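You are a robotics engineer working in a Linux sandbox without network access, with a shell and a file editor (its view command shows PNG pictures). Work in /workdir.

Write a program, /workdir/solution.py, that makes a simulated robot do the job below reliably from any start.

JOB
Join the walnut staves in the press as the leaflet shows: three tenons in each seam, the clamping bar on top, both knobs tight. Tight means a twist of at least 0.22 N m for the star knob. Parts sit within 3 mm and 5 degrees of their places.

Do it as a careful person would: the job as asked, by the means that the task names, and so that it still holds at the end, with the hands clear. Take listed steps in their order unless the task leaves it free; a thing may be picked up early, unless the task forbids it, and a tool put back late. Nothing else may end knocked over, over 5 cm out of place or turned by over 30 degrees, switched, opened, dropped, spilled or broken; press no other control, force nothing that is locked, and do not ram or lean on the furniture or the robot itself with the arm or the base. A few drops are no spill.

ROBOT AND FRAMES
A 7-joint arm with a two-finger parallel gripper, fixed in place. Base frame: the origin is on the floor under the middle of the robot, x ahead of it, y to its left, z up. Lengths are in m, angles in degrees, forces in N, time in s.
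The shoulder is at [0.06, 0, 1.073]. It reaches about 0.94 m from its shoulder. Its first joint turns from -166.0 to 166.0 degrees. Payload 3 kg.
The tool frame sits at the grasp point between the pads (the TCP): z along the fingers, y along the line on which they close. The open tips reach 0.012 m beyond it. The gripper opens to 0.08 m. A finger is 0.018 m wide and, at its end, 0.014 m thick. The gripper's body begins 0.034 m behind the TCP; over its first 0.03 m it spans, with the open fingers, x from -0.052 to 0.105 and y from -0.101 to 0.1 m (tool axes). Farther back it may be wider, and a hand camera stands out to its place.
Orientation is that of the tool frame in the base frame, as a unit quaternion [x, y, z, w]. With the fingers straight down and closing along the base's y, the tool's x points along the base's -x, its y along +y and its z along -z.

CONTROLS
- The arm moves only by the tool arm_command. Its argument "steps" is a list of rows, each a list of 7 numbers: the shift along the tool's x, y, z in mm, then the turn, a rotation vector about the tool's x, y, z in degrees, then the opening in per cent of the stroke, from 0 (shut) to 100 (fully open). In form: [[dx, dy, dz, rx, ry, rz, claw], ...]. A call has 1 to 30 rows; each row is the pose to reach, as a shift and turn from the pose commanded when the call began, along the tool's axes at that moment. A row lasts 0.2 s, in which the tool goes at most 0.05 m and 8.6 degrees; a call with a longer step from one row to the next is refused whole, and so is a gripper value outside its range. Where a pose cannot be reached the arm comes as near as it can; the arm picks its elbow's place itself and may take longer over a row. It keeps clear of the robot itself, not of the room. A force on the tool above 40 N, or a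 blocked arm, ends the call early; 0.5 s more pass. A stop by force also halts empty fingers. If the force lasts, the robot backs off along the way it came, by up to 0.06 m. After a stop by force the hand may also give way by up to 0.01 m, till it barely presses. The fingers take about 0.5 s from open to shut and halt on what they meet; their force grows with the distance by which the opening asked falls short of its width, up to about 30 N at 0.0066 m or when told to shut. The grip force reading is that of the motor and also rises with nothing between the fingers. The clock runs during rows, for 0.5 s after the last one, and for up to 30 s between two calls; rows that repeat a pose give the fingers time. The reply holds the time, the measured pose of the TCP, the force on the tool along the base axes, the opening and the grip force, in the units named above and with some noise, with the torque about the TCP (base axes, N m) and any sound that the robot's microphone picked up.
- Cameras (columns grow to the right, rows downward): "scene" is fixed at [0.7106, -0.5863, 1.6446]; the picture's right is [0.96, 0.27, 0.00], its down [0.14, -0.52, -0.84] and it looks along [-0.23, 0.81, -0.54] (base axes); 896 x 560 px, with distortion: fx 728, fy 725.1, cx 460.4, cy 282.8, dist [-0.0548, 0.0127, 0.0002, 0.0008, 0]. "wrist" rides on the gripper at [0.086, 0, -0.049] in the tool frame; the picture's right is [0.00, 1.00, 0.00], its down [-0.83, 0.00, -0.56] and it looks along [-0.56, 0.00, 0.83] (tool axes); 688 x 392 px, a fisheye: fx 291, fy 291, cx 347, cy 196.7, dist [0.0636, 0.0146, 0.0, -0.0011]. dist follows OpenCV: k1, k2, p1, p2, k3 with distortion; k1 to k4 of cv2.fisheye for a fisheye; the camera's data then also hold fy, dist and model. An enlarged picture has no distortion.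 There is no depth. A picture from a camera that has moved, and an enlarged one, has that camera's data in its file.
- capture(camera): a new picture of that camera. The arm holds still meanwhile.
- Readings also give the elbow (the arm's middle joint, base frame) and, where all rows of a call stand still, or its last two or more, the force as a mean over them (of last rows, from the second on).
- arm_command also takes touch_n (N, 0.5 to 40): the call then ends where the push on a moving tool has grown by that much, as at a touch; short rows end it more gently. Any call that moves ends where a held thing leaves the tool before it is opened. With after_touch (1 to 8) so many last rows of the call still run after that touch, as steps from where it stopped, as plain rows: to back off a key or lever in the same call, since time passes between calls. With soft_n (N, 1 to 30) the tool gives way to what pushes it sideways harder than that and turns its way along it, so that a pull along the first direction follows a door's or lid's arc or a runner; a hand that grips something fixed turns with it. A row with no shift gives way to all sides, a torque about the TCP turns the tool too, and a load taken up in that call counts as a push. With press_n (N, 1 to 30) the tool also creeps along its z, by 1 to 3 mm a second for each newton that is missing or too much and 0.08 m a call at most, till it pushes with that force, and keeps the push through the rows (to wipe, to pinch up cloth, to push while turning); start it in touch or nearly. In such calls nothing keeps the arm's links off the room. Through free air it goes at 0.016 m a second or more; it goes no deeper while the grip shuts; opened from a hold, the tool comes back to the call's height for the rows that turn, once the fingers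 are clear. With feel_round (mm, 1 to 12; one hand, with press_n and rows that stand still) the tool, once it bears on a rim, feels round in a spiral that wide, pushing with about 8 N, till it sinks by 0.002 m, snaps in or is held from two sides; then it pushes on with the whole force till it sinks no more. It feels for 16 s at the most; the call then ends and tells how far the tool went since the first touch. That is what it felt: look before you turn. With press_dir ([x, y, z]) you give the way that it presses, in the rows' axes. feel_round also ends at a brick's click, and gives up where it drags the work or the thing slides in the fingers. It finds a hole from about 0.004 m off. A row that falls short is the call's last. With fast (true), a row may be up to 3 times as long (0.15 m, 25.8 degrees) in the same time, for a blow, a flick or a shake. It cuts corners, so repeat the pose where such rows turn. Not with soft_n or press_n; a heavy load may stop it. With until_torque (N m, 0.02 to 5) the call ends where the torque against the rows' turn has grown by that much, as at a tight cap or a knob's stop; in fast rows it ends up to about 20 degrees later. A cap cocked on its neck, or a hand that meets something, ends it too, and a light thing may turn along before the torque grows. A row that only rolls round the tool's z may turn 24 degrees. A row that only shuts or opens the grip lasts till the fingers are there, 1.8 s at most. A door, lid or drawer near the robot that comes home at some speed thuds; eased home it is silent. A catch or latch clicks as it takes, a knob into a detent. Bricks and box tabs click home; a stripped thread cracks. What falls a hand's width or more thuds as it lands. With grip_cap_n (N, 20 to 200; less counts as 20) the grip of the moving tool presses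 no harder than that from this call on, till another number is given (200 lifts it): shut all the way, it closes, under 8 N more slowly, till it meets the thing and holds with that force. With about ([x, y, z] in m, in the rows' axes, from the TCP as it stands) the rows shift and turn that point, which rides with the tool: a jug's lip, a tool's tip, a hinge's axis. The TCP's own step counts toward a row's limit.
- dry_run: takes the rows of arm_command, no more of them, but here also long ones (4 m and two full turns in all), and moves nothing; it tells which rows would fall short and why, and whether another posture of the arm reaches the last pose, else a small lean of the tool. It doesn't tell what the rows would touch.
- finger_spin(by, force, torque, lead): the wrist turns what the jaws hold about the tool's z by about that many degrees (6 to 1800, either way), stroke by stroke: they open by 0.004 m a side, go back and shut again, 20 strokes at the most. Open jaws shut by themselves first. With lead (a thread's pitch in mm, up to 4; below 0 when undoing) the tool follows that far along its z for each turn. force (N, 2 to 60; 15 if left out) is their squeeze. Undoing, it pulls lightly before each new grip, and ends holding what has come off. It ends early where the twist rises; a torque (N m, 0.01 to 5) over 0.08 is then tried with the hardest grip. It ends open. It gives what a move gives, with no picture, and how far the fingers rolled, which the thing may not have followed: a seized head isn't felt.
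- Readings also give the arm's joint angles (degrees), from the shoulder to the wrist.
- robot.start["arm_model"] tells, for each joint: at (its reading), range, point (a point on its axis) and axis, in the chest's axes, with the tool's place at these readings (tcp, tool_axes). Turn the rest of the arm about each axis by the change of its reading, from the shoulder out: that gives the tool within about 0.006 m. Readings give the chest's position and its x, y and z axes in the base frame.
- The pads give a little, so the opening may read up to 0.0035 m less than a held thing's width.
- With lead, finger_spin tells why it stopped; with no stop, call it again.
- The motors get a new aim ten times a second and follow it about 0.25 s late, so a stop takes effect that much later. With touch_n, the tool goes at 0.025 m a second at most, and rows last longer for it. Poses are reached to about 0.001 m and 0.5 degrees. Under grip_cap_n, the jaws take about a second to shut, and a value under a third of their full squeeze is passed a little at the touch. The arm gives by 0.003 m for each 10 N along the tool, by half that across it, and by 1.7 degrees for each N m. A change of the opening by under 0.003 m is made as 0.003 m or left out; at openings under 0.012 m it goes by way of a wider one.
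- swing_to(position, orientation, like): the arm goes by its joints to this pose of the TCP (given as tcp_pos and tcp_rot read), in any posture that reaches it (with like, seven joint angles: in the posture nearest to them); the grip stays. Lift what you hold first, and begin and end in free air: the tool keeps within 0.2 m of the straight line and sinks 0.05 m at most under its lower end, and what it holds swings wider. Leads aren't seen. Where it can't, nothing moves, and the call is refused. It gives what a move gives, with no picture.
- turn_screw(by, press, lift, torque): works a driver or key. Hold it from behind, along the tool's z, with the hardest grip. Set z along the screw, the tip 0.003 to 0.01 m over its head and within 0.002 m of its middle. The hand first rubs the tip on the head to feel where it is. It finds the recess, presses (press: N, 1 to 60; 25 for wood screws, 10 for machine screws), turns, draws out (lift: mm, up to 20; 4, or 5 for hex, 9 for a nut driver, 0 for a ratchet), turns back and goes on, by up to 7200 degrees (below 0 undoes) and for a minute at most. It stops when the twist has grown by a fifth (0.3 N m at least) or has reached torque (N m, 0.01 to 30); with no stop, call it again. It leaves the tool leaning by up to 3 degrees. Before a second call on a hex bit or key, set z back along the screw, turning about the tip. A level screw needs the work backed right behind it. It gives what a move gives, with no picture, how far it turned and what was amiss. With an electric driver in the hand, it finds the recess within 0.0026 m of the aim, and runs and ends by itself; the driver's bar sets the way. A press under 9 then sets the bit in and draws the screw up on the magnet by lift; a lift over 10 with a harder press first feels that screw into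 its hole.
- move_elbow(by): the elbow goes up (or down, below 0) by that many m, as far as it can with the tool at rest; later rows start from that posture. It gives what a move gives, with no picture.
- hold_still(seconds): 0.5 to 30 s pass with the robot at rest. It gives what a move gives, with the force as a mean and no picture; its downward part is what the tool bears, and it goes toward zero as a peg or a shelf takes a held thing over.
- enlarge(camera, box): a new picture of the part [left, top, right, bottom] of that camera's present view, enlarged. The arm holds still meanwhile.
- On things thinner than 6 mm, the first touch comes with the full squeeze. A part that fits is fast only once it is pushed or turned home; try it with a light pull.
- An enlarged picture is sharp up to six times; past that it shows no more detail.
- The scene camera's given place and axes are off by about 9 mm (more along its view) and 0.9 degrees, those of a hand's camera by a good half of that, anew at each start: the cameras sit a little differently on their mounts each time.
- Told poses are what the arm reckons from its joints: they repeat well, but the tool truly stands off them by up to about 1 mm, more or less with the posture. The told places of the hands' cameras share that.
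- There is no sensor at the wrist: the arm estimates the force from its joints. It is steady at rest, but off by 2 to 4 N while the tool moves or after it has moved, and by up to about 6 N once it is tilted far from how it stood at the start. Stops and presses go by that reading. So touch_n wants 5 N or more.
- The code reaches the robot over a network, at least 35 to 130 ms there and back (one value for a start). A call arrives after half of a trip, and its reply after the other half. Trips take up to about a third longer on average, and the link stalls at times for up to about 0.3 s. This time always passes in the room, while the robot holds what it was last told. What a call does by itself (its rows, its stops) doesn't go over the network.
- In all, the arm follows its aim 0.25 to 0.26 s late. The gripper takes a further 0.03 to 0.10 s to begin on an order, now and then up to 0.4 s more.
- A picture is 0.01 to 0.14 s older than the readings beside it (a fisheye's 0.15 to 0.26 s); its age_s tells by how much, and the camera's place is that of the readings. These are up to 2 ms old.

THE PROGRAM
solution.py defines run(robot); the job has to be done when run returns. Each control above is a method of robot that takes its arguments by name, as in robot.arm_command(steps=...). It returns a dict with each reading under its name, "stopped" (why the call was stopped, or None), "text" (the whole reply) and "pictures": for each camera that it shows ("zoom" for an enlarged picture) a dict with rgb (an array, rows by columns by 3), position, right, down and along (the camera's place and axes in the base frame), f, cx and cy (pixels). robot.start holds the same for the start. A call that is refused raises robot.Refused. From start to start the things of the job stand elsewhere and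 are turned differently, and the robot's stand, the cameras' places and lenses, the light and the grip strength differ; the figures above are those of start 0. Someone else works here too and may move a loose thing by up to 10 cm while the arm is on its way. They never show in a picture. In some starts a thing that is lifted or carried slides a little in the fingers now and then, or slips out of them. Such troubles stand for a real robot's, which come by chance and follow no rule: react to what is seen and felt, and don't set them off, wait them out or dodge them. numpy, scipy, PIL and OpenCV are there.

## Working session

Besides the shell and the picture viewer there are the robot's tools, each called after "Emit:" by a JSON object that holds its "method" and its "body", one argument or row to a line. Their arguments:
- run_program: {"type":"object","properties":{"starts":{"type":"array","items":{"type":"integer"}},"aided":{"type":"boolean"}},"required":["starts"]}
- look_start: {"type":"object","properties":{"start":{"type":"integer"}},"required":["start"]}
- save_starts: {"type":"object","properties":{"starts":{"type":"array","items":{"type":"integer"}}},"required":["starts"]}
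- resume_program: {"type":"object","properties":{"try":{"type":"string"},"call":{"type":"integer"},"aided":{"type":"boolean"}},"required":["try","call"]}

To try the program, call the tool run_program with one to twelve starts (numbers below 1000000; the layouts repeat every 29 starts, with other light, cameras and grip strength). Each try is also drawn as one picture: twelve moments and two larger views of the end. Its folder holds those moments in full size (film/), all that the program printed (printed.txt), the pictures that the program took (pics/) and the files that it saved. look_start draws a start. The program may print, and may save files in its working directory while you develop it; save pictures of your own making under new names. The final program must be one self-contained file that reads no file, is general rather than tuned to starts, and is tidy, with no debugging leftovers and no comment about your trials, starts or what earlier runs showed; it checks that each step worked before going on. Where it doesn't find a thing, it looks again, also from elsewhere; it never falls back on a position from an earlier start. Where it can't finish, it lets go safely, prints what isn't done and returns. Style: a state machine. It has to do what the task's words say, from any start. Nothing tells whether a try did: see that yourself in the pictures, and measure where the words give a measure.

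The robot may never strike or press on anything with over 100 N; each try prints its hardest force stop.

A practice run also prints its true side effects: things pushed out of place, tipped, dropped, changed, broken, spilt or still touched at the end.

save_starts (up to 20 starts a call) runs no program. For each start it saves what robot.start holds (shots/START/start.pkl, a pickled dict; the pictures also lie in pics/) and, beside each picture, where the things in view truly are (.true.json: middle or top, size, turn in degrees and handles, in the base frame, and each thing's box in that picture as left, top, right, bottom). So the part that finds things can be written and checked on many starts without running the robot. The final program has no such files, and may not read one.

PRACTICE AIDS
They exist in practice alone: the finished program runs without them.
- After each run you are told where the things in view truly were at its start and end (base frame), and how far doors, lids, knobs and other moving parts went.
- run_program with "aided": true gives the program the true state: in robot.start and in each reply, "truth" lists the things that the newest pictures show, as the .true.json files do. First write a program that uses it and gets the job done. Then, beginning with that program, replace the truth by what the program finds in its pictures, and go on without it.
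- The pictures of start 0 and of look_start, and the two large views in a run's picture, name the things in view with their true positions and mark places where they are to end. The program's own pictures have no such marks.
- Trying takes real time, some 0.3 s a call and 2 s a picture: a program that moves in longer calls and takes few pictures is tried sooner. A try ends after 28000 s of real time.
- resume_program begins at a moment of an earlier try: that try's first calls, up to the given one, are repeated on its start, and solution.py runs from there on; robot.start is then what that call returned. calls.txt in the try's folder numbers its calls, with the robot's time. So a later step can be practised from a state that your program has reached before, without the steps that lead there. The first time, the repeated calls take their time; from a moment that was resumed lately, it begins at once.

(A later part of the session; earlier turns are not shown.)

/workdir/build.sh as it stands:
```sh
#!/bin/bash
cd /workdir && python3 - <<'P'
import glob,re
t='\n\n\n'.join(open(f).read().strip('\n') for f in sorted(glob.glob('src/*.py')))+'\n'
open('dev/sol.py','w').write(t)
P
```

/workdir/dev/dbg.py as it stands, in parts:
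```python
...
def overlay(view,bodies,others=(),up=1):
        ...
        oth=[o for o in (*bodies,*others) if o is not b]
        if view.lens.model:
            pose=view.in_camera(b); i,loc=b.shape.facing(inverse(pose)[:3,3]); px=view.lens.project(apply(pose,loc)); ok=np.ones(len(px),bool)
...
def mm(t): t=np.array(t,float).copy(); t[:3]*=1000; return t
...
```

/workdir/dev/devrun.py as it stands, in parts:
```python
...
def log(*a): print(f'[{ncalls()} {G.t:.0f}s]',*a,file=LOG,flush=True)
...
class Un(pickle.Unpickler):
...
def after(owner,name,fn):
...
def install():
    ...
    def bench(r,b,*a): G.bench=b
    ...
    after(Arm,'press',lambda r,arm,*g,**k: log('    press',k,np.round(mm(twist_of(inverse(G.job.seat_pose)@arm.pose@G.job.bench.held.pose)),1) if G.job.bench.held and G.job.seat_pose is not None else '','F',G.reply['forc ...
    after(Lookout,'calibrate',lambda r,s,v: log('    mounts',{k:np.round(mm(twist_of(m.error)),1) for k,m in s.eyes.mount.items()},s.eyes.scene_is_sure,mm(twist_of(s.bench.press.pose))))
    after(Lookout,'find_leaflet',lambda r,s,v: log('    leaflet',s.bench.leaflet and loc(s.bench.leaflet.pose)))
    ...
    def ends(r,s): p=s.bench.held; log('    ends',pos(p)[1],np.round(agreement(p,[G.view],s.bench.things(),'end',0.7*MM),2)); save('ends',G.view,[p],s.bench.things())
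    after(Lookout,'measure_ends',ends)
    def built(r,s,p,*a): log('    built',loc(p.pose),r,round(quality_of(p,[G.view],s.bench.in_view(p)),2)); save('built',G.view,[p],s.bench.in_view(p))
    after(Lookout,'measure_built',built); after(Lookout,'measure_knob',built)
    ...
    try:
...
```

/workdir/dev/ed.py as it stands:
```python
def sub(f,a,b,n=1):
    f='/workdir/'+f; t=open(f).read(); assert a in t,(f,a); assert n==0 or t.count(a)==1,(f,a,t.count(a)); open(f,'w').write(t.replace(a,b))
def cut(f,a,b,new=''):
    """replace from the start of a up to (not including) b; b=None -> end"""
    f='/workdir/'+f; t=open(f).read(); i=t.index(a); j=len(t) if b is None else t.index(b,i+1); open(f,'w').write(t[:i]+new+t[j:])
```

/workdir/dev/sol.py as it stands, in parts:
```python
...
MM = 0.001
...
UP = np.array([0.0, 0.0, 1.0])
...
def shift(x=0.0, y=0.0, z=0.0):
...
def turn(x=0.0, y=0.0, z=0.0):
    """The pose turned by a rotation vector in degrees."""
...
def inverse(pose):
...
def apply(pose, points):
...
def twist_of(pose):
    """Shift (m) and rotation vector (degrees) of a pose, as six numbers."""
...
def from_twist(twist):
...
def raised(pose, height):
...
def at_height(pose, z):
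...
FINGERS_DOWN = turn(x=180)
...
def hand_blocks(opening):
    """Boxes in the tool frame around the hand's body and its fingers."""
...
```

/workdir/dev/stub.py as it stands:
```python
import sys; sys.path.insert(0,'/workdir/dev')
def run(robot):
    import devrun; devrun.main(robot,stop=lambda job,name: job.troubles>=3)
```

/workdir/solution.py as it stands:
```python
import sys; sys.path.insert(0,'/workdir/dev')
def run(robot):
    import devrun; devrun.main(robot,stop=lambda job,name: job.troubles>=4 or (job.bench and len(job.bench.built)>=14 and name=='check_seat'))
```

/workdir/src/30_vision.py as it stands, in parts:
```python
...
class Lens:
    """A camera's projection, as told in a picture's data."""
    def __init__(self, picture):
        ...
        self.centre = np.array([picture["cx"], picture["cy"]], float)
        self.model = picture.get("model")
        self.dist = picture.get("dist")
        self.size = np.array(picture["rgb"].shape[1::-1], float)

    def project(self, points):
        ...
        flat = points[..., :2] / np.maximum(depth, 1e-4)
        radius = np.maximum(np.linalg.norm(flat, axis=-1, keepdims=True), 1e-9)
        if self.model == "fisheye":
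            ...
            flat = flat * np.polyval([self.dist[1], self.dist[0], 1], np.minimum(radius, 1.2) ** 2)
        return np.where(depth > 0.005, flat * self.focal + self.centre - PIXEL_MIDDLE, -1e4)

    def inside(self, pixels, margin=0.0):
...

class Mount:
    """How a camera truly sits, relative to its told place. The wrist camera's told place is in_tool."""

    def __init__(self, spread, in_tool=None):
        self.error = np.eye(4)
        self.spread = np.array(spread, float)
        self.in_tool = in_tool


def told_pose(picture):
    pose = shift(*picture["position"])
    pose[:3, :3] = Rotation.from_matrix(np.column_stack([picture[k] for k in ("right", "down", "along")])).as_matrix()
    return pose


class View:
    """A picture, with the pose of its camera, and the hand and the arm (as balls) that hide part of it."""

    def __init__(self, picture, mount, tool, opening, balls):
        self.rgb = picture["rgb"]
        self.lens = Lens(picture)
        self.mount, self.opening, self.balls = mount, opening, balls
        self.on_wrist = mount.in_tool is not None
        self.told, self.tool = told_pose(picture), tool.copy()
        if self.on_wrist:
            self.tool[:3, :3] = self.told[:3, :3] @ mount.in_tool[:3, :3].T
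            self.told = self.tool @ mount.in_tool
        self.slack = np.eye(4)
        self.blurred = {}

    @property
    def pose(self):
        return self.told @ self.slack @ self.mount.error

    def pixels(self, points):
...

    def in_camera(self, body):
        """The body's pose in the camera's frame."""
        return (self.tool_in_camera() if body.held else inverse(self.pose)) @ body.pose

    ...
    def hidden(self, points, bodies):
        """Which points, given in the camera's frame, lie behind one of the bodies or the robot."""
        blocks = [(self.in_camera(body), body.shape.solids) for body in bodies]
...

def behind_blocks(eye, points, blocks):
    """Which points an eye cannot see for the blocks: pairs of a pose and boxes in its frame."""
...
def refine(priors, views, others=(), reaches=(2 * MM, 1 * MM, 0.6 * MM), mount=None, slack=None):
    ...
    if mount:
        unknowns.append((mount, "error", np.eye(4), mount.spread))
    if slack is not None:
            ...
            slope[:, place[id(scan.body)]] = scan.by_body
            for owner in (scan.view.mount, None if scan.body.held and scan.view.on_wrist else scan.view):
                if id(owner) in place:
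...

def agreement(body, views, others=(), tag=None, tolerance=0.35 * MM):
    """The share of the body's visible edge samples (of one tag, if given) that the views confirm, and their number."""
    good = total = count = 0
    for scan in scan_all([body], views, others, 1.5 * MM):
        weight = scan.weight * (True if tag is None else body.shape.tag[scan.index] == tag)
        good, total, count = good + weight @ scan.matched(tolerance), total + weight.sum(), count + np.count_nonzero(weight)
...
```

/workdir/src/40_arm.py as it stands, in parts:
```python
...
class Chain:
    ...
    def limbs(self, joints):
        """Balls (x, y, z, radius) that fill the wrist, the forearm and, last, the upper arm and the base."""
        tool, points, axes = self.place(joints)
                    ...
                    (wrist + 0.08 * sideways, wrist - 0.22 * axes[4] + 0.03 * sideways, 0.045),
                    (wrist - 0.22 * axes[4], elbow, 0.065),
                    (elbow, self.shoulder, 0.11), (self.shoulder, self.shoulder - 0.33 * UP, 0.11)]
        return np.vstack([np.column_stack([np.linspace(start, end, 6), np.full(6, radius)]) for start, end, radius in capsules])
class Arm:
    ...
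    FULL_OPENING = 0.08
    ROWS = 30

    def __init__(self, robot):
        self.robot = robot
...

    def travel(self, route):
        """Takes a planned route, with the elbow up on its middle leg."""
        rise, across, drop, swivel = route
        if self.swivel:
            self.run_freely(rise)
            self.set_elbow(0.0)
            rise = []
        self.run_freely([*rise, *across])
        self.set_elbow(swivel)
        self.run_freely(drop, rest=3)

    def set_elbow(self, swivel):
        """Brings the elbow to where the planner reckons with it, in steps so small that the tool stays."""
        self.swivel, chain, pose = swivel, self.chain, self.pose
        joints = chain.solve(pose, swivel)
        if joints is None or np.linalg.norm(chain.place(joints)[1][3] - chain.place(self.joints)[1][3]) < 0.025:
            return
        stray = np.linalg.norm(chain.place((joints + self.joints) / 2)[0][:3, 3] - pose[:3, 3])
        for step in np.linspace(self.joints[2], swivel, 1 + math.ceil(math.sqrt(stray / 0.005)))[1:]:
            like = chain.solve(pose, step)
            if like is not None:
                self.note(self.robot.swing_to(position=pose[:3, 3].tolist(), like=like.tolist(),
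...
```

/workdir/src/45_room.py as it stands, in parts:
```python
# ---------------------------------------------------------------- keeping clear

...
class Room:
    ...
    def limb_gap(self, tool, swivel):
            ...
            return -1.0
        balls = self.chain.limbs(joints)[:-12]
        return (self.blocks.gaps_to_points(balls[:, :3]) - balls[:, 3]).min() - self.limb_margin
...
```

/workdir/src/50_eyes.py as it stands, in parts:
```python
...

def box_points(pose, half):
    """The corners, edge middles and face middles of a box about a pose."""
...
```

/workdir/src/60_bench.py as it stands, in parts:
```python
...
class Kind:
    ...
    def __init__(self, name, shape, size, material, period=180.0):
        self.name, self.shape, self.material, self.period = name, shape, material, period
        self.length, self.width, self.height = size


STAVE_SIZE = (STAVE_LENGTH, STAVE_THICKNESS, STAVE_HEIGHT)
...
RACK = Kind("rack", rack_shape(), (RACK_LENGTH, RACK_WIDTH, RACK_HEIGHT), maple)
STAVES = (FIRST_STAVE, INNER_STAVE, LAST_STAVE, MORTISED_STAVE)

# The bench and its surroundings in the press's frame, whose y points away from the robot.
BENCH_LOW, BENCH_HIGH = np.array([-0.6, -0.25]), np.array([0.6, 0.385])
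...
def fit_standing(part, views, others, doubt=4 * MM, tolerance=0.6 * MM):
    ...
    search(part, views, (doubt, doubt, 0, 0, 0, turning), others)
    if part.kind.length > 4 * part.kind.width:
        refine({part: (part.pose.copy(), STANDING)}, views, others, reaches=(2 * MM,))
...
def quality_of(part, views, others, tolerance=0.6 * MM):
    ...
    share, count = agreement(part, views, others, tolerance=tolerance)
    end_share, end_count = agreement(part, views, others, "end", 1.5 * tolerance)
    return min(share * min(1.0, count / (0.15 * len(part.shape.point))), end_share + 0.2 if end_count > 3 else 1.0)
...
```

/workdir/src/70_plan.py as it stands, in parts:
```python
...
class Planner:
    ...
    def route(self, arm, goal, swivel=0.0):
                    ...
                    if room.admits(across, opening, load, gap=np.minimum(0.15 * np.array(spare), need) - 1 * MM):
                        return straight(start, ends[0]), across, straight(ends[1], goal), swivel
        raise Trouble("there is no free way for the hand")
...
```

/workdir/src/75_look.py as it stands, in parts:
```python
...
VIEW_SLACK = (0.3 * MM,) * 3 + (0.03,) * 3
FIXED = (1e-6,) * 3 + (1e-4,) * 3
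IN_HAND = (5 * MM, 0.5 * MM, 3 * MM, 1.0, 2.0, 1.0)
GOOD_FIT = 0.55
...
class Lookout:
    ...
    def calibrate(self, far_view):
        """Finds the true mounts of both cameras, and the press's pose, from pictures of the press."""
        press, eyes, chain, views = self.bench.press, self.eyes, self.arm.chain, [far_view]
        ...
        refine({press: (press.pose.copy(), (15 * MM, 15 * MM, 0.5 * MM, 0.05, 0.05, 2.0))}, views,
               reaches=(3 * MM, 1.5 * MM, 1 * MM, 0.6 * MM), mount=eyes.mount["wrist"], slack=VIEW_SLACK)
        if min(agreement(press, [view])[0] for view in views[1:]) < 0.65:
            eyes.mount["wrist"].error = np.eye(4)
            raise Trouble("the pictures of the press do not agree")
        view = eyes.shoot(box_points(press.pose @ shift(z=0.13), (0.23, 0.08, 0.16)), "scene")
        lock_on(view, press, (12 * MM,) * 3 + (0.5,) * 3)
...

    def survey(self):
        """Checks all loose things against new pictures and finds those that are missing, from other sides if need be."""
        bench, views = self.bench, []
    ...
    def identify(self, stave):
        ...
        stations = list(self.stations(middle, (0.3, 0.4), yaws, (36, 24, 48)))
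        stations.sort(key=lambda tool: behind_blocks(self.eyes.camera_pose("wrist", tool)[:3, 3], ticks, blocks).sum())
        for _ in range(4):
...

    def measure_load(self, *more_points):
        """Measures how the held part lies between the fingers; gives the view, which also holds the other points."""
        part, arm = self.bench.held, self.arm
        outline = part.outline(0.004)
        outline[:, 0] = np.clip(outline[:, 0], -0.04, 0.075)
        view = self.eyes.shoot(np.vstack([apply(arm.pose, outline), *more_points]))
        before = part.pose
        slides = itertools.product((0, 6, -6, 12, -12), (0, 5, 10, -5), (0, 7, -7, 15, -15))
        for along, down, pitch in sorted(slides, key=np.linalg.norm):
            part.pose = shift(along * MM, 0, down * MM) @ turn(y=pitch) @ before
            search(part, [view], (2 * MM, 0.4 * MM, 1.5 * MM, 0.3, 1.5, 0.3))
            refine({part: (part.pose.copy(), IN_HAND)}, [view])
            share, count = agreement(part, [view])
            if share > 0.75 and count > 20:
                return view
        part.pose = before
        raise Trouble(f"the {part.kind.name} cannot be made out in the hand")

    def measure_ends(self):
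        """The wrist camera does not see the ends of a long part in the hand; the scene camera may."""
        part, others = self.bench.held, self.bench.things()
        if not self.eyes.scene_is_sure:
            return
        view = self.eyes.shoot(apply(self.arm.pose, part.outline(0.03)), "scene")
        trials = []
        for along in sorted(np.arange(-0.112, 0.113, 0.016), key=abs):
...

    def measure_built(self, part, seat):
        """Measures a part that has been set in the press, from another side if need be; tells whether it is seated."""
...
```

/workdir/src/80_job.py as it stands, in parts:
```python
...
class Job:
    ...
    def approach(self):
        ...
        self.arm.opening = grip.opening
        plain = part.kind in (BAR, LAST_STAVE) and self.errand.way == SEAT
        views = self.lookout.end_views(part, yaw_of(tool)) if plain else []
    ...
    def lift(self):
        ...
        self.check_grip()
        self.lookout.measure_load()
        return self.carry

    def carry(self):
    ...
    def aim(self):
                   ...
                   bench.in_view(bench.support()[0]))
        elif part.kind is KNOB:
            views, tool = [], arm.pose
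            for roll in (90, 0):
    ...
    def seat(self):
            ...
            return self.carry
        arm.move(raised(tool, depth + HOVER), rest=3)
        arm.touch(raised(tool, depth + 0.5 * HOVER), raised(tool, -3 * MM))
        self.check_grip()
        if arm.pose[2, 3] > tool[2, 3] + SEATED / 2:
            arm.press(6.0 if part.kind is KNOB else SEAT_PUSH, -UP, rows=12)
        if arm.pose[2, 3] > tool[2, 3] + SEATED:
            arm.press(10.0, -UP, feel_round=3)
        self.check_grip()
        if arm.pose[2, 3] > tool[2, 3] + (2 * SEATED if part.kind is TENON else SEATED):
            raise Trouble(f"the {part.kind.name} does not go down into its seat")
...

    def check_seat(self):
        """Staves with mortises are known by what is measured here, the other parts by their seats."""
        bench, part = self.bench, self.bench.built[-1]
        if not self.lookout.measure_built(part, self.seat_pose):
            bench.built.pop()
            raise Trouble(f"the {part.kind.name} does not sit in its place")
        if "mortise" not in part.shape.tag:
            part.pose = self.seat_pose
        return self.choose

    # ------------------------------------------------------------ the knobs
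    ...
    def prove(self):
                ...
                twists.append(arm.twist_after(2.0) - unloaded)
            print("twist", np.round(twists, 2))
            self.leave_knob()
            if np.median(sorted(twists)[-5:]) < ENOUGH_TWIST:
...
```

View /workdir/view/a.jpg

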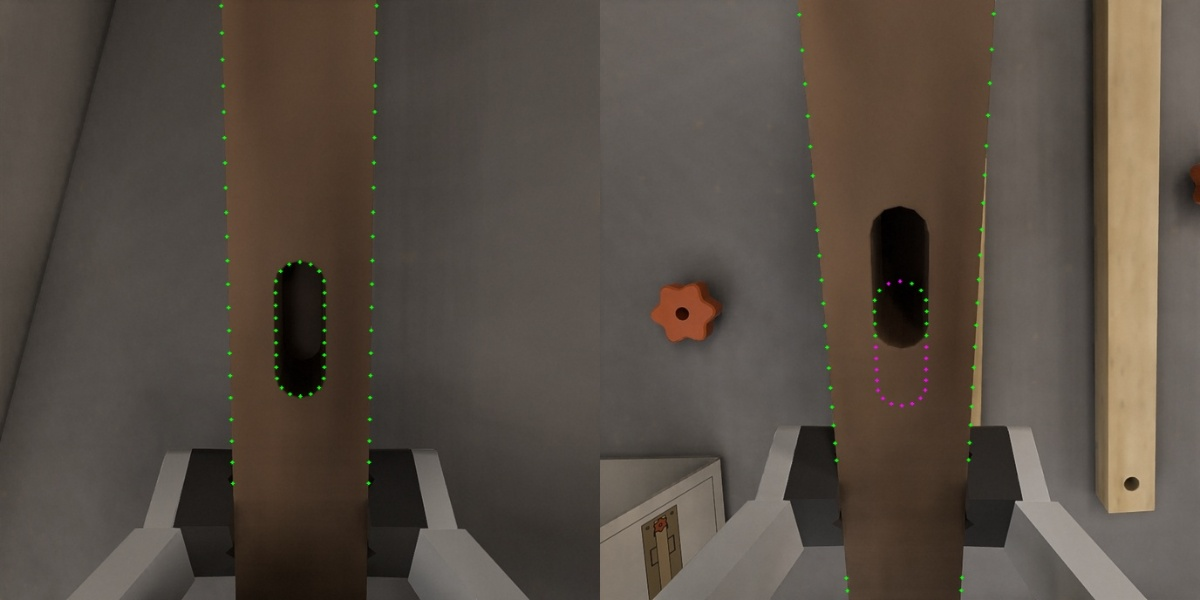

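```bash
cd /workdir; cp -r src dev/src_v1; PYTHONPATH=dev python3 - <<'E'
from ed import *
# ---- wrist camera only
sub('src/30_vision.py','''        self.model = picture.get("model")
        self.dist = picture.get("dist")
''','''        self.fisheye = picture["dist"] if picture.get("model") == "fisheye" else None
''')
cut('src/30_vision.py','''        radius = np.maximum(np.linalg.norm(flat''','''        return np.where(depth > 0.005''','''        if self.fisheye is not None:
            radius = np.maximum(np.linalg.norm(flat, axis=-1, keepdims=True), 1e-9)
            angle = np.arctan(radius)
            flat = flat / radius * angle * np.polyval([*self.fisheye[3::-1], 1], angle ** 2)
''')
cut('src/30_vision.py','class Mount:','def told_pose','''class Mount:
    """The wrist camera's told place in the tool frame, and how it truly sits relative to that."""

    SPREAD = (5 * MM,) * 3 + (0.6,) * 3

    def __init__(self, in_tool):
        self.in_tool, self.error = in_tool, np.eye(4)

    @property
    def pose(self):
        return self.in_tool @ self.error


''')
cut('src/30_vision.py','class View:','    def in_camera','''class View:
    """A picture of the wrist camera, with the camera's pose and the opening of the fingers that hide part of it."""

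    def __init__(self, picture, mount, tool, opening):
        self.rgb, self.lens = picture["rgb"], Lens(picture)
        self.mount, self.opening = mount, opening
        tool = tool.copy()
        tool[:3, :3] = told_pose(picture)[:3, :3] @ mount.in_tool[:3, :3].T
        self.told, self.slack = tool @ mount.in_tool, np.eye(4)
        self.blurred = {}

    @property
    def pose(self):
        return self.told @ self.slack @ self.mount.error

    def pixels(self, points):
        return self.lens.project(apply(inverse(self.pose), points))

''')
sub('src/30_vision.py','return (self.tool_in_camera() if body.held else inverse(self.pose)) @ body.pose','return inverse(self.mount.pose if body.held else self.pose) @ body.pose')
cut('src/30_vision.py','''        """Which points, given in the camera's frame, lie behind''','def behind_blocks','''        """Which points, given in the camera's frame, lie behind one of the bodies or the fingers."""
        blocks = [(self.in_camera(body), body.shape.solids) for body in bodies]
        return behind_blocks(np.zeros(3), points, [*blocks, (inverse(self.mount.pose), hand_blocks(self.opening))])


''')
sub('src/30_vision.py','np.eye(4), mount.spread','np.eye(4), Mount.SPREAD')
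sub('src/30_vision.py','None if scan.body.held and scan.view.on_wrist else scan.view','None if scan.body.held else scan.view')
sub('src/30_vision.py','''def agreement(body, views, others=(), tag=None, tolerance=0.35 * MM):
    """The share of the body's visible edge samples (of one tag, if given) that the views confirm, and their number."""''',
'''def agreement(body, views, others=(), tags=None, tolerance=0.35 * MM):
    """The share of the body's visible edge samples (of some tags, if given) that the views confirm, and their number."""''')
sub('src/30_vision.py','(True if tag is None else body.shape.tag[scan.index] == tag)','(True if tags is None else np.isin(body.shape.tag[scan.index], tags))')
sub('src/60_bench.py','others, "end", 1.5 * tolerance','others, ["end"], 1.5 * tolerance')
cut('src/50_eyes.py','# ------','def box_points','''# ---------------------------------------------------------------- the wrist camera

WRIST_CAMERA_AT = (0.086, 0.0, -0.049)
WRIST_CAMERA_SLANT = 34.2
SHARPEST_ZOOM = 6.0


class Eyes:
    """Takes enlarged pictures of given places, with the arm at rest."""

    def __init__(self, robot, arm):
        self.robot, self.arm = robot, arm
        picture = robot.start["pictures"]["wrist"]
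        in_tool = inverse(arm.pose) @ told_pose(picture)
        in_tool[:3, 3] = WRIST_CAMERA_AT
        self.lens, self.mount = Lens(picture), Mount(in_tool)

    def shoot(self, points, margin=3.0):
        """An enlarged picture that holds those of the points that the camera has in view."""
        lens = self.lens
        pixels = lens.project(apply(inverse(self.arm.pose @ self.mount.pose), points))
        pixels = pixels[lens.inside(pixels, -20)]
        if not len(pixels):
            raise Trouble("the place is outside the camera's view")
        low, high = np.maximum(pixels.min(axis=0) - margin, 0), np.minimum(pixels.max(axis=0) + margin, lens.size)
        half = np.maximum((high - low) / 2, lens.size / SHARPEST_ZOOM / 2)
        middle = np.clip((low + high) / 2, half, lens.size - half)
        box = [int(round(value)) for value in (*(middle - half), *(middle + half))]
        picture = self.robot.enlarge(camera="wrist", box=box)["pictures"]["zoom"]
        return View(picture, self.mount, self.arm.pose, self.arm.width)

    def facing(self, target, distance, yaw, slant=WRIST_CAMERA_SLANT):
        """The tool pose from which the camera looks at a target, slanted from straight down."""
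        tool = turn(z=yaw) @ FINGERS_DOWN @ turn(y=WRIST_CAMERA_SLANT - slant)
        camera = tool @ self.mount.pose
        tool[:3, 3] = target - distance * camera[:3, 2] - camera[:3, 3]
        return tool


''')
sub('src/75_look.py','''Finds the true mounts of both cameras, and the press's pose, from pictures of the press.''','''Finds the camera's true mount, and the press's pose, from pictures of the press.''')
sub('src/75_look.py','mount=eyes.mount["wrist"]','mount=eyes.mount')
sub('src/75_look.py','eyes.mount["wrist"].error','eyes.mount.error')
cut('src/75_look.py','''        view = eyes.shoot(box_points(press.pose @ shift(z=0.13)''','''
    def survey''','')
sub('src/75_look.py','FIXED = (1e-6,) * 3 + (1e-4,) * 3\n','')
sub('src/75_look.py','self.eyes.camera_pose("wrist", tool)[:3, 3]','(tool @ self.eyes.mount.pose)[:3, 3]')
cut('src/75_look.py','    def measure_load','    def measure_built','''    def measure_load(self, *more_points):
        """Measures how the held part lies between the fingers; gives the view, which also holds the other points.

        Where the view shows neither an end nor a mortise of a long part, the grip is taken to be where it was along it.
        """
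        part, arm = self.bench.held, self.arm
        outline = part.outline(0.004)
        outline[:, 0] = np.clip(outline[:, 0], -0.04, 0.075)
        view = self.eyes.shoot(np.vstack([apply(arm.pose, outline), *more_points]))
        before = part.pose
        slides = itertools.product((0, 6, -6, 12, -12), (0, 5, 10, -5, 15), (0, 7, -7, 15, -15, 24, -24))
        for along, down, pitch in sorted(slides, key=np.linalg.norm):
            part.pose = shift(along * MM, 0, down * MM) @ turn(y=pitch) @ before
            search(part, [view], (2 * MM, 0.4 * MM, 1.5 * MM, 0.3, 1.5, 0.3))
            refine({part: (part.pose.copy(), IN_HAND)}, [view])
            share, count = agreement(part, [view])
            marks_share, marks = agreement(part, [view], tags=["end", "mortise"])
            if part.kind.is_long and marks < 8:
                part.pose = part.pose @ shift(inverse(part.pose)[0, 3] - inverse(before)[0, 3])
            if share > 0.75 and count > 20 and (marks < 8 or marks_share > 0.7):
                return view
        part.pose = before
        raise Trouble(f"the {part.kind.name} cannot be made out in the hand")

''')
sub('src/60_bench.py','''        self.length, self.width, self.height = size
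''','''        self.length, self.width, self.height = size
        self.is_long = self.length > 4 * self.width
''')
sub('src/60_bench.py','if part.kind.length > 4 * part.kind.width:','if part.kind.is_long:')
sub('src/60_bench.py','STAVES = (FIRST_STAVE, INNER_STAVE, LAST_STAVE, MORTISED_STAVE)\n','STAVES = (FIRST_STAVE, INNER_STAVE, LAST_STAVE, MORTISED_STAVE)\nPLAIN = (LAST_STAVE, BAR)\n')
sub('src/80_job.py','part.kind in (BAR, LAST_STAVE) and','part.kind in PLAIN and')
sub('src/80_job.py','''            self.lookout.measure_load()
            self.lookout.measure_ends()
''','''            self.lookout.measure_load()
            seat = shift(-np.clip(bench.local(support.pose)[0, 3], -0.5 * MM, 0.5 * MM)) @ seat
''')
cut('src/80_job.py','''        arm.move(raised(tool, depth + HOVER), rest=3)''','''        if part.kind is KNOB:
            return self.run_down''','''        arm.move(raised(tool, depth + HOVER), rest=3)
        trials = (0, 3, -3, 6, -6, 9, -9) if part.kind in PLAIN else (0,)
        if not any(self.lower(self.seat_pose @ shift(along * MM) @ inverse(part.pose)) for along in trials):
            if part.kind not in PLAIN:
                arm.press(10.0, -UP, feel_round=3)
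            self.check_grip()
            if arm.pose[2, 3] > tool[2, 3] + (2 * SEATED if part.kind is TENON else SEATED):
                raise Trouble(f"the {part.kind.name} does not go down into its seat")
''')
sub('src/80_job.py','''    def check_seat(self):''','''    def lower(self, tool):
        """Lowers the held part from just above its seat and presses it home; tells whether the tool has got down."""
        arm, kind = self.arm, self.bench.held.kind
        above = raised(tool, SEAT_DEPTH[kind] + 0.5 * HOVER)
        if arm.pose[2, 3] < above[2, 3]:
            arm.move(at_height(arm.pose, above[2, 3]), stride=0.01)
        arm.touch(above, raised(tool, -3 * MM))
        self.check_grip()
        if arm.pose[2, 3] > tool[2, 3] + SEATED / 2:
            arm.press(6.0 if kind is KNOB else SEAT_PUSH, -UP, rows=12)
            self.check_grip()
        return arm.pose[2, 3] < tool[2, 3] + SEATED

    def check_seat(self):''')
sub('src/80_job.py','''            part.pose = self.seat_pose
        return self.choose
''','''            part.pose = self.seat_pose
        return self.survey if STEPS[len(bench.built)][0] in STAVES else self.choose
''')
sub('src/80_job.py','''"""Staves with mortises are known by what is measured here, the other parts by their seats."""''','''"""Staves with mortises are known by what is measured here, the other parts by their seats.

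        Before the panel grows higher, the bench is looked over for things that have been moved.
        """''')
sub('src/80_job.py','''            print("twist", np.round(twists, 2))
''','')
# ---- the elbow keeps its place on long rises and drops
cut('src/40_arm.py','    def travel(self, route):','    def set_elbow','''    def travel(self, route):
        """Takes a planned route, with the elbow up on its middle leg."""
        hub, across, goal, swivel = route
        if self.swivel:
            self.climb(hub, self.swivel)
            self.set_elbow(0.0)
        self.run_freely([*straight(self.pose, hub), *across])
        self.climb(goal, swivel, rest=3)

    def climb(self, goal, swivel, rest=0):
        """Goes straight to a goal. An elbow that is set aside drifts back meanwhile, so it is set anew on the way."""
        start = self.pose
        way = twist_of(inverse(start) @ goal)
        pieces = 1 + int(np.linalg.norm(way[:3]) / 0.07) * bool(swivel)
        self.set_elbow(swivel)
        for piece in range(1, pieces + 1):
            self.move(start @ from_twist(way * piece / pieces), rest=rest * (piece == pieces))
            if swivel:
                self.set_elbow(swivel)

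''')
sub('src/70_plan.py','return straight(start, ends[0]), across, straight(ends[1], goal), swivel','return ends[0], across, goal, swivel')
sub('src/40_arm.py','''        """Balls (x, y, z, radius) that fill the wrist, the forearm and, last, the upper arm and the base."""''','''        """Balls (x, y, z, radius) that fill the wrist and the forearm."""''')
sub('src/40_arm.py''',''', elbow, 0.065),
                    (elbow, self.shoulder, 0.11), (self.shoulder, self.shoulder - 0.33 * UP, 0.11)]''',', elbow, 0.065)]')
sub('src/45_room.py','self.chain.limbs(joints)[:-12]','self.chain.limbs(joints)')
sub('dev/dbg.py','view.lens.model','view.lens.fisheye is not None')
sub('dev/devrun.py',"{k:np.round(mm(twist_of(m.error)),1) for k,m in s.eyes.mount.items()},s.eyes.scene_is_sure,","np.round(mm(twist_of(s.eyes.mount.error)),1),")
sub('dev/devrun.py',"    after(Lookout,'measure_ends',ends)\n","    after(Arm,'twist_after',lambda r,arm,a: log('    twist',a,round(r,2),'w',arm.width))\n")
E
./build.sh; grep -n "1100\|2400" dev/rec.py; cat dev/rec.py | head -40; python3 -c "
import sys; sys.path.insert(0,'dev'); import sol"
```

```text
8:            if len(s.calls)>1100 or t-s.t0>2400: print('CALL LIMIT'); raise SystemExit
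import pickle,glob,os,time,numpy as np,cv2,traceback
class Recorder:
    def __init__(s,robot):
        s._r=robot; s.Refused=robot.Refused; s.start=robot.start; s.calls=[]; s.t0=time.time(); s.tr=0
    def __getattr__(s,name):
        def f(**kw):
            t=time.time()
            if len(s.calls)>1100 or t-s.t0>2400: print('CALL LIMIT'); raise SystemExit
            try: r=getattr(s._r,name)(**kw)
            except s._r.Refused as e:
                s.calls.append((name,kw,('refused',str(e)))); raise
            s.tr+=time.time()-t
            c=dict(r); c['pictures']={k:{a:b for a,b in p.items() if a!='rgb'} for k,p in r.get('pictures',{}).items()}
            s.calls.append((name,kw,c)); return r
        return f
    def save(s):
        pickle.dump((s.start,s.calls),open('rec.pkl','wb'))
        print(f'real {time.time()-s.t0:.0f}s, of that in calls {s.tr:.0f}s, {len(s.calls)} calls')
class End(BaseException): pass
class Replayer:
    class Refused(Exception): pass
    def __init__(s,folder,stop=None):
        s.folder=folder; s.start,s.calls=pickle.load(open(folder+'/rec.pkl','rb')); s.i=0; s.stop=stop
        s.files=[f for f in sorted(glob.glob(folder+'/pics/*.png'),key=lambda f:int(os.path.basename(f).split('_')[0])) if not os.path.basename(f).startswith('000')]
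        n=sum(len(c[2]['pictures']) for c in s.calls if isinstance(c[2],dict)); s.files=s.files[len(s.files)-n:]; s.k=0
    def next(s):
        name,kw,c=s.calls[s.i]; s.i+=1
        if isinstance(c,tuple): return name,kw,c
        c=dict(c); c['pictures']={k:dict(p) for k,p in c['pictures'].items()}
        for p in c['pictures'].values(): p['rgb']=cv2.imread(s.files[s.k])[:,:,::-1].copy(); s.k+=1
        return name,kw,c
    def __getattr__(s,name):
        def f(**kw):
            if s.i>=len(s.calls) or s.i==s.stop: raise End()
            if s.calls[s.i][0]!=name: print('replay diverges at',s.i,name,'recorded',s.calls[s.i][0]); raise End()
            _,_,c=s.next()
            if isinstance(c,tuple): raise s.Refused(c[1])
            return c
        return f
def views_of(folder):
```

```bash
cd /workdir; PYTHONPATH=dev python3 - <<'E'
from ed import *
sub('dev/rec.py','t-s.t0>2400','t-s.t0>3600')
sub('src/40_arm.py','''        self.swivel, chain, pose = swivel, self.chain, self.pose
''','''        self.swivel, chain, pose = swivel, self.chain, self.pose
        swivel *= self.SWIVEL_LEAD
''')
sub('src/40_arm.py','''    ROWS = 30
''','''    ROWS = 30
    SWIVEL_LEAD = 1.05
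''')
E
./build.sh; cp dev/stub.py solution.py
```

```text
(no output)
```

Emit:
{"method": "run_program", "body": {
  "starts": [62,64,66,68,69,72,73,74]
}}

```text
start 62: the program ran to its end; ended at 637 s after 328 calls; force stops 0; side effects: none; picture: runs/019_start62/film.png
truly, at the start (base frame, m): outer walnut stave middle [0.121, 0.706, 0.768], turned 38.0 degrees; small loose tenon middle [0.527, 0.196, 0.772], turned -18.0 degrees; small loose tenon middle [0.542, 0.242, 0.772], turned -18.0 degrees; small loose tenon middle [0.556, 0.288, 0.772], turned -18.0 degrees; inner walnut stave middle [-0.022, 0.798, 0.768], turned 38.0 degrees; small loose tenon middle [0.567, 0.184, 0.772], turned -18.0 degrees; small loose tenon middle [0.582, 0.229, 0.772], turned -18.0 degrees; small loose tenon middle [0.596, 0.275, 0.772], turned -18.0 degrees; inner walnut stave middle [0.509, 0.372, 0.768], turned 57.0 degrees; small loose tenon middle [0.607, 0.171, 0.772], turned -18.0 degrees; small loose tenon middle [0.622, 0.217, 0.772], turned -18.0 degrees; small loose tenon middle [0.636, 0.262, 0.772], turned -18.0 degrees; outer walnut stave middle [0.065, 0.752, 0.768], turned 41.0 degrees; maple clamping bar middle [0.243, 0.481, 0.751], turned -45.0 degrees; star knob middle [0.277, 0.325, 0.751], turned -60.0 degrees; star knob middle [0.181, 0.452, 0.751], turned -9.0 degrees
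truly, at the end (base frame, m): outer walnut stave middle [0.319, 0.546, 0.786], turned -45.0 degrees; inner walnut stave middle [0.321, 0.546, 0.842], turned 135.0 degrees; inner walnut stave middle [0.32, 0.546, 0.898], turned -45.0 degrees; small loose tenon middle [0.607, 0.171, 0.772], turned -18.0 degrees; small loose tenon middle [0.622, 0.217, 0.772], turned -18.0 degrees; small loose tenon middle [0.636, 0.262, 0.772], turned -18.0 degrees; outer walnut stave middle [0.065, 0.752, 0.768], turned 41.0 degrees; maple clamping bar middle [0.456, 0.168, 0.751], turned 135.0 degrees; star knob middle [0.277, 0.325, 0.751], turned -60.0 degrees; star knob middle [0.181, 0.452, 0.751], turned -9.0 degrees; tenon holder middle [0.582, 0.229, 0.752], turned -18.0 degrees; extractor switch middle [0.851, 0.017, 0.991], turned to -25.0 degrees (shut -25.0, open 25.0)
truly, parts that move: extractor switch turns from -25 (shut) to 25 (open) degrees: -25 at the start, -25 to -25 on the way, -25 at the end
Trouble in state approach: the tenon is not where it was
Trouble in state approach: the tenon is not where it was
Trouble in state approach: the tenon is not where it was
stopped on purpose
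real 563s, of that in calls 511s, 328 calls
sim time 636.5

start 64: the program ran to its end; ended at 1162 s after 479 calls; force stops 0; side effects: none; picture: runs/019_start64/film.png
truly, at the start (base frame, m): outer walnut stave middle [0.062, 0.65, 0.768], turned 49.0 degrees; small loose tenon middle [0.375, 0.191, 0.772], turned -42.0 degrees; small loose tenon middle [0.407, 0.227, 0.772], turned -42.0 degrees; small loose tenon middle [0.439, 0.262, 0.772], turned -42.0 degrees; inner walnut stave middle [-0.075, 0.819, 0.768], turned -117.0 degrees; small loose tenon middle [0.406, 0.163, 0.772], turned -42.0 degrees; small loose tenon middle [0.438, 0.199, 0.772], turned -42.0 degrees; small loose tenon middle [0.47, 0.234, 0.772], turned -42.0 degrees; inner walnut stave middle [0.68, 0.19, 0.768], turned -140.0 degrees; small loose tenon middle [0.438, 0.135, 0.772], turned -42.0 degrees; small loose tenon middle [0.47, 0.171, 0.772], turned -42.0 degrees; small loose tenon middle [0.502, 0.206, 0.772], turned -42.0 degrees; outer walnut stave middle [0.005, 0.719, 0.768], turned 46.0 degrees; maple clamping bar middle [0.196, 0.456, 0.751], turned -45.0 degrees; star knob middle [0.22, 0.346, 0.751], turned -57.0 degrees; star knob middle [0.144, 0.396, 0.751], turned -124.0 degrees
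truly, at the end (base frame, m): outer walnut stave middle [0.284, 0.511, 0.786], turned -45.0 degrees; inner walnut stave middle [0.285, 0.512, 0.898], turned 135.0 degrees; inner walnut stave middle [0.284, 0.511, 0.842], turned -45.0 degrees; outer walnut stave middle [0.285, 0.512, 0.954], turned -45.0 degrees; maple clamping bar middle [0.285, 0.511, 0.993], turned 135.0 degrees; star knob middle [0.407, 0.388, 1.015], turned -49.0 degrees; star knob middle [0.161, 0.634, 1.015], turned -15.0 degrees
The panel is joined and both knobs are tight.
real 1074s, of that in calls 1017s, 479 calls
sim time 1162.3

start 66: the program ran to its end; ended at 1285 s after 529 calls; force stops 0; side effects: none; picture: runs/019_start66/film.png
truly, at the start (base frame, m): outer walnut stave middle [0.242, 0.626, 0.768], turned 44.0 degrees; small loose tenon middle [0.614, 0.171, 0.772], turned -49.0 degrees; small loose tenon middle [0.65, 0.203, 0.772], turned -49.0 degrees; small loose tenon middle [0.687, 0.234, 0.772], turned -49.0 degrees; inner walnut stave middle [0.051, 0.785, 0.768], turned -153.0 degrees; small loose tenon middle [0.642, 0.139, 0.772], turned -49.0 degrees; small loose tenon middle [0.678, 0.171, 0.772], turned -49.0 degrees; small loose tenon middle [0.714, 0.202, 0.772], turned -49.0 degrees; inner walnut stave middle [0.585, 0.25, 0.768], turned 39.0 degrees; small loose tenon middle [0.669, 0.108, 0.772], turned -49.0 degrees; small loose tenon middle [0.705, 0.139, 0.772], turned -49.0 degrees; small loose tenon middle [0.742, 0.171, 0.772], turned -49.0 degrees; outer walnut stave middle [0.204, 0.706, 0.768], turned 59.0 degrees; maple clamping bar middle [0.361, 0.412, 0.751], turned -44.0 degrees; star knob middle [0.344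, 0.308, 0.751], turned -163.0 degrees; star knob middle [0.609, 0.601, 0.751], turned 105.0 degrees
truly, at the end (base frame, m): outer walnut stave middle [0.461, 0.475, 0.786], turned -45.0 degrees; inner walnut stave middle [0.462, 0.475, 0.898], turned 135.0 degrees; inner walnut stave middle [0.462, 0.475, 0.842], turned -45.0 degrees; outer walnut stave middle [0.461, 0.476, 0.954], turned -45.0 degrees; maple clamping bar middle [0.461, 0.475, 0.993], turned -45.0 degrees; star knob middle [0.584, 0.352, 1.015], turned 156.0 degrees; star knob middle [0.338, 0.598, 1.015], turned -165.0 degrees
The panel is joined and both knobs are tight.
real 1125s, of that in calls 1052s, 529 calls
sim time 1285.0

start 68: the program ran to its end; ended at 1266 s after 510 calls; force stops 0; side effects: none; picture: runs/019_start68/film.png
truly, at the start (base frame, m): outer walnut stave middle [0.644, 0.333, 0.768], turned -1.0 degrees; small loose tenon middle [0.673, -0.283, 0.772], turned -104.0 degrees; small loose tenon middle [0.72, -0.295, 0.772], turned -104.0 degrees; small loose tenon middle [0.767, -0.306, 0.772], turned -104.0 degrees; inner walnut stave middle [0.637, 0.532, 0.768], turned -160.0 degrees; small loose tenon middle [0.663, -0.324, 0.772], turned -104.0 degrees; small loose tenon middle [0.71, -0.336, 0.772], turned -104.0 degrees; small loose tenon middle [0.757, -0.347, 0.772], turned -104.0 degrees; inner walnut stave middle [0.642, -0.206, 0.768], turned -2.0 degrees; small loose tenon middle [0.653, -0.365, 0.772], turned -104.0 degrees; small loose tenon middle [0.7, -0.376, 0.772], turned -104.0 degrees; small loose tenon middle [0.747, -0.388, 0.772], turned -104.0 degrees; outer walnut stave middle [0.616, 0.421, 0.768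], turned 5.0 degrees; maple clamping bar middle [0.556, 0.077, 0.751], turned -92.0 degrees; star knob middle [0.47, 0.16, 0.751], turned -40.0 degrees; star knob middle [0.544, -0.353, 0.751], turned -142.0 degrees
truly, at the end (base frame, m): outer walnut stave middle [0.662, 0.06, 0.786], turned -90.0 degrees; inner walnut stave middle [0.663, 0.06, 0.842], turned 90.0 degrees; inner walnut stave middle [0.663, 0.061, 0.898], turned -90.0 degrees; outer walnut stave middle [0.663, 0.059, 0.954], turned -90.0 degrees; maple clamping bar middle [0.663, 0.06, 0.993], turned -90.0 degrees; star knob middle [0.662, -0.114, 1.015], turned -58.0 degrees; star knob middle [0.662, 0.234, 1.015], turned -111.0 degrees
The panel is joined and both knobs are tight.
real 1148s, of that in calls 1093s, 510 calls
sim time 1266.2

start 69: the program ran to its end; ended at 1419 s after 610 calls; force stops 0; side effects: none; picture: runs/019_start69/film.png
truly, at the start (base frame, m): outer walnut stave middle [0.199, 0.707, 0.768], turned 49.0 degrees; small loose tenon middle [0.633, 0.353, 0.772], turned -47.0 degrees; small loose tenon middle [0.668, 0.385, 0.772], turned -47.0 degrees; small loose tenon middle [0.703, 0.418, 0.772], turned -47.0 degrees; inner walnut stave middle [0.069, 0.842, 0.768], turned 24.0 degrees; small loose tenon middle [0.661, 0.322, 0.772], turned -47.0 degrees; small loose tenon middle [0.696, 0.354, 0.772], turned -47.0 degrees; small loose tenon middle [0.732, 0.387, 0.772], turned -47.0 degrees; inner walnut stave middle [0.577, 0.398, 0.768], turned 48.0 degrees; small loose tenon middle [0.689, 0.291, 0.772], turned -47.0 degrees; small loose tenon middle [0.725, 0.324, 0.772], turned -47.0 degrees; small loose tenon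 middle [0.76, 0.356, 0.772], turned -47.0 degrees; outer walnut stave middle [0.14, 0.756, 0.768], turned 42.0 degrees; maple clamping bar middle [0.354, 0.51, 0.751], turned -44.0 degrees; star knob middle [0.455, 0.73, 0.751], turned -178.0 degrees; star knob middle [0.36, 0.368, 0.751], turned -36.0 degrees
truly, at the end (base frame, m): outer walnut stave middle [0.426, 0.581, 0.786], turned -45.0 degrees; inner walnut stave middle [0.426, 0.582, 0.898], turned -45.0 degrees; inner walnut stave middle [0.426, 0.582, 0.842], turned -45.0 degrees; outer walnut stave middle [0.427, 0.581, 0.954], turned -45.0 degrees; maple clamping bar middle [0.425, 0.581, 0.993], turned 135.0 degrees; star knob middle [0.549, 0.458, 1.015], turned -153.0 degrees; star knob middle [0.303, 0.704, 1.015], turned 5.0 degrees
Trouble in state grasp: the fingers missed the tenon
The panel is joined and both knobs are tight.
real 1257s, of that in calls 1186s, 610 calls
sim time 1419.4

start 72: the program ran to its end; ended at 727 s after 360 calls; force stops 0; side effects: none; picture: runs/019_start72/film.png
truly, at the start (base frame, m): outer walnut stave middle [0.153, 0.601, 0.768], turned -147.0 degrees; small loose tenon middle [0.54, 0.165, 0.772], turned -82.0 degrees; small loose tenon middle [0.588, 0.172, 0.772], turned -82.0 degrees; small loose tenon middle [0.635, 0.178, 0.772], turned -82.0 degrees; inner walnut stave middle [-0.004, 0.788, 0.768], turned -157.0 degrees; small loose tenon middle [0.546, 0.124, 0.772], turned -82.0 degrees; small loose tenon middle [0.593, 0.13, 0.772], turned -82.0 degrees; small loose tenon middle [0.641, 0.136, 0.772], turned -82.0 degrees; inner walnut stave middle [0.502, 0.219, 0.768], turned 47.0 degrees; small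 loose tenon middle [0.551, 0.082, 0.772], turned -82.0 degrees; small loose tenon middle [0.599, 0.088, 0.772], turned -82.0 degrees; small loose tenon middle [0.646, 0.095, 0.772], turned -82.0 degrees; outer walnut stave middle [0.083, 0.634, 0.768], turned 45.0 degrees; maple clamping bar middle [0.3, 0.362, 0.751], turned -48.0 degrees; star knob middle [-0.033, 0.597, 0.751], turned -152.0 degrees; star knob middle [0.482, 0.531, 0.751], turned -139.0 degrees
truly, at the end (base frame, m): outer walnut stave middle [0.355, 0.44, 0.786], turned 135.0 degrees; small loose tenon middle [0.54, 0.165, 0.772], turned -82.0 degrees; small loose tenon middle [0.588, 0.172, 0.772], turned -82.0 degrees; small loose tenon middle [0.635, 0.178, 0.772], turned -82.0 degrees; inner walnut stave middle [0.356, 0.44, 0.898], turned 135.0 degrees; inner walnut stave middle [0.356, 0.439, 0.842], turned 135.0 degrees; outer walnut stave middle [0.083, 0.634, 0.768], turned 45.0 degrees; maple clamping bar middle [0.241, 0.347, 0.751], turned 132.0 degrees; star knob middle [-0.033, 0.597, 0.751], turned -152.0 degrees; star knob middle [0.578, 0.509, 0.751], turned -140.0 degrees; tenon holder middle [0.593, 0.13, 0.752], turned -82.0 degrees; extractor switch middle [0.886, -0.09, 0.991], turned to -25.0 degrees (shut -25.0, open 25.0)
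truly, parts that move: extractor switch turns from -25 (shut) to 25 (open) degrees: -25 at the start, -25 to -25 on the way, -25 at the end
Trouble in state approach: the knob is not where it was
Trouble in state approach: the tenon is not where it was
Trouble in state grasp: the fingers missed the tenon
stopped on purpose
real 651s, of that in calls 568s, 360 calls
sim time 727.0

start 73: the program ran to its end; ended at 1316 s after 537 calls; force stops 0; side effects: none; picture: runs/019_start73/film.png
truly, at the start (base frame, m): outer walnut stave middle [0.084, 0.599, 0.768], turned 58.0 degrees; small loose tenon middle [0.469, 0.219, 0.772], turned -79.0 degrees; small loose tenon middle [0.516, 0.228, 0.772], turned -79.0 degrees; small loose tenon middle [0.563, 0.237, 0.772], turned -79.0 degrees; inner walnut stave middle [-0.044, 0.769, 0.768], turned 7.0 degrees; small loose tenon middle [0.477, 0.178, 0.772], turned -79.0 degrees; small loose tenon middle [0.524, 0.187, 0.772], turned -79.0 degrees; small loose tenon middle [0.571, 0.196, 0.772], turned -79.0 degrees; inner walnut stave middle [0.404, 0.096, 0.768], turned -51.0 degrees; small loose tenon middle [0.484, 0.137, 0.772], turned -79.0 degrees; small loose tenon middle [0.532, 0.146, 0.772], turned -79.0 degrees; small loose tenon middle [0.579, 0.155, 0.772], turned -79.0 degrees; outer walnut stave middle [0.056, 0.682, 0.768], turned 46.0 degrees; maple clamping bar middle [0.246, 0.372, 0.751], turned 131.0 degrees; star knob middle [0.409, 0.625, 0.751], turned -125.0 degrees; star knob middle [0.48, 0.476, 0.751], turned 120.0 degrees
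truly, at the end (base frame, m): outer walnut stave middle [0.32, 0.475, 0.786], turned -45.0 degrees; inner walnut stave middle [0.319, 0.476, 0.898], turned -45.0 degrees; inner walnut stave middle [0.32, 0.475, 0.842], turned -45.0 degrees; outer walnut stave middle [0.32, 0.476, 0.954], turned -45.0 degrees; maple clamping bar middle [0.32, 0.475, 0.993], turned 135.0 degrees; star knob middle [0.443, 0.352, 1.015], turned -105.0 degrees; star knob middle [0.197, 0.598, 1.015], turned -135.0 degrees
The panel is joined and both knobs are tight.
real 1142s, of that in calls 1057s, 537 calls
sim time 1316.2

start 74: the program ran to its end; ended at 674 s after 342 calls; force stops 0; side effects: none; picture: runs/019_start74/film.png
truly, at the start (base frame, m): outer walnut stave middle [0.114, 0.652, 0.768], turned 50.0 degrees; small loose tenon middle [0.591, 0.296, 0.772], turned -41.0 degrees; small loose tenon middle [0.623, 0.332, 0.772], turned -41.0 degrees; small loose tenon middle [0.655, 0.368, 0.772], turned -41.0 degrees; inner walnut stave middle [0.007, 0.801, 0.768], turned 24.0 degrees; small loose tenon middle [0.623, 0.268, 0.772], turned -41.0 degrees; small loose tenon middle [0.655, 0.304, 0.772], turned -41.0 degrees; small loose tenon middle [0.686, 0.34, 0.772], turned -41.0 degrees; inner walnut stave middle [0.54, 0.099, 0.768], turned 152.0 degrees; small loose tenon middle [0.654, 0.24, 0.772], turned -41.0 degrees; small loose tenon middle [0.686, 0.276, 0.772], turned -41.0 degrees; small loose tenon middle [0.718, 0.313, 0.772], turned -41.0 degrees; outer walnut stave middle [0.083, 0.705, 0.768], turned 45.0 degrees; maple clamping bar middle [0.268, 0.448, 0.751], turned -45.0 degrees; star knob middle [0.212,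 0.379, 0.751], turned 20.0 degrees; star knob middle [0.424, 0.263, 0.751], turned 90.0 degrees
truly, at the end (base frame, m): outer walnut stave middle [0.355, 0.511, 0.786], turned -45.0 degrees; small loose tenon middle [0.591, 0.296, 0.772], turned -41.0 degrees; small loose tenon middle [0.623, 0.332, 0.772], turned -41.0 degrees; small loose tenon middle [0.655, 0.368, 0.772], turned -41.0 degrees; inner walnut stave middle [0.356, 0.511, 0.898], turned -45.0 degrees; inner walnut stave middle [0.355, 0.511, 0.842], turned 135.0 degrees; outer walnut stave middle [0.083, 0.705, 0.768], turned 45.0 degrees; maple clamping bar middle [0.687, 0.448, 0.751], turned -45.0 degrees; star knob middle [0.212, 0.379, 0.751], turned 20.0 degrees; star knob middle [0.424, 0.263, 0.751], turned 90.0 degrees; tenon holder middle [0.654, 0.304, 0.752], turned -41.0 degrees; extractor switch middle [0.886, -0.019, 0.991], turned to -25.0 degrees (shut -25.0, open 25.0)
truly, parts that move: extractor switch turns from -25 (shut) to 25 (open) degrees: -25 at the start, -25 to -25 on the way, -25 at the end
Trouble in state approach: the tenon is not where it was
Trouble in state approach: the tenon is not where it was
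Trouble in state approach: the tenon is not where it was
stopped on purpose
real 613s, of that in calls 555s, 342 calls
sim time 674.1
```

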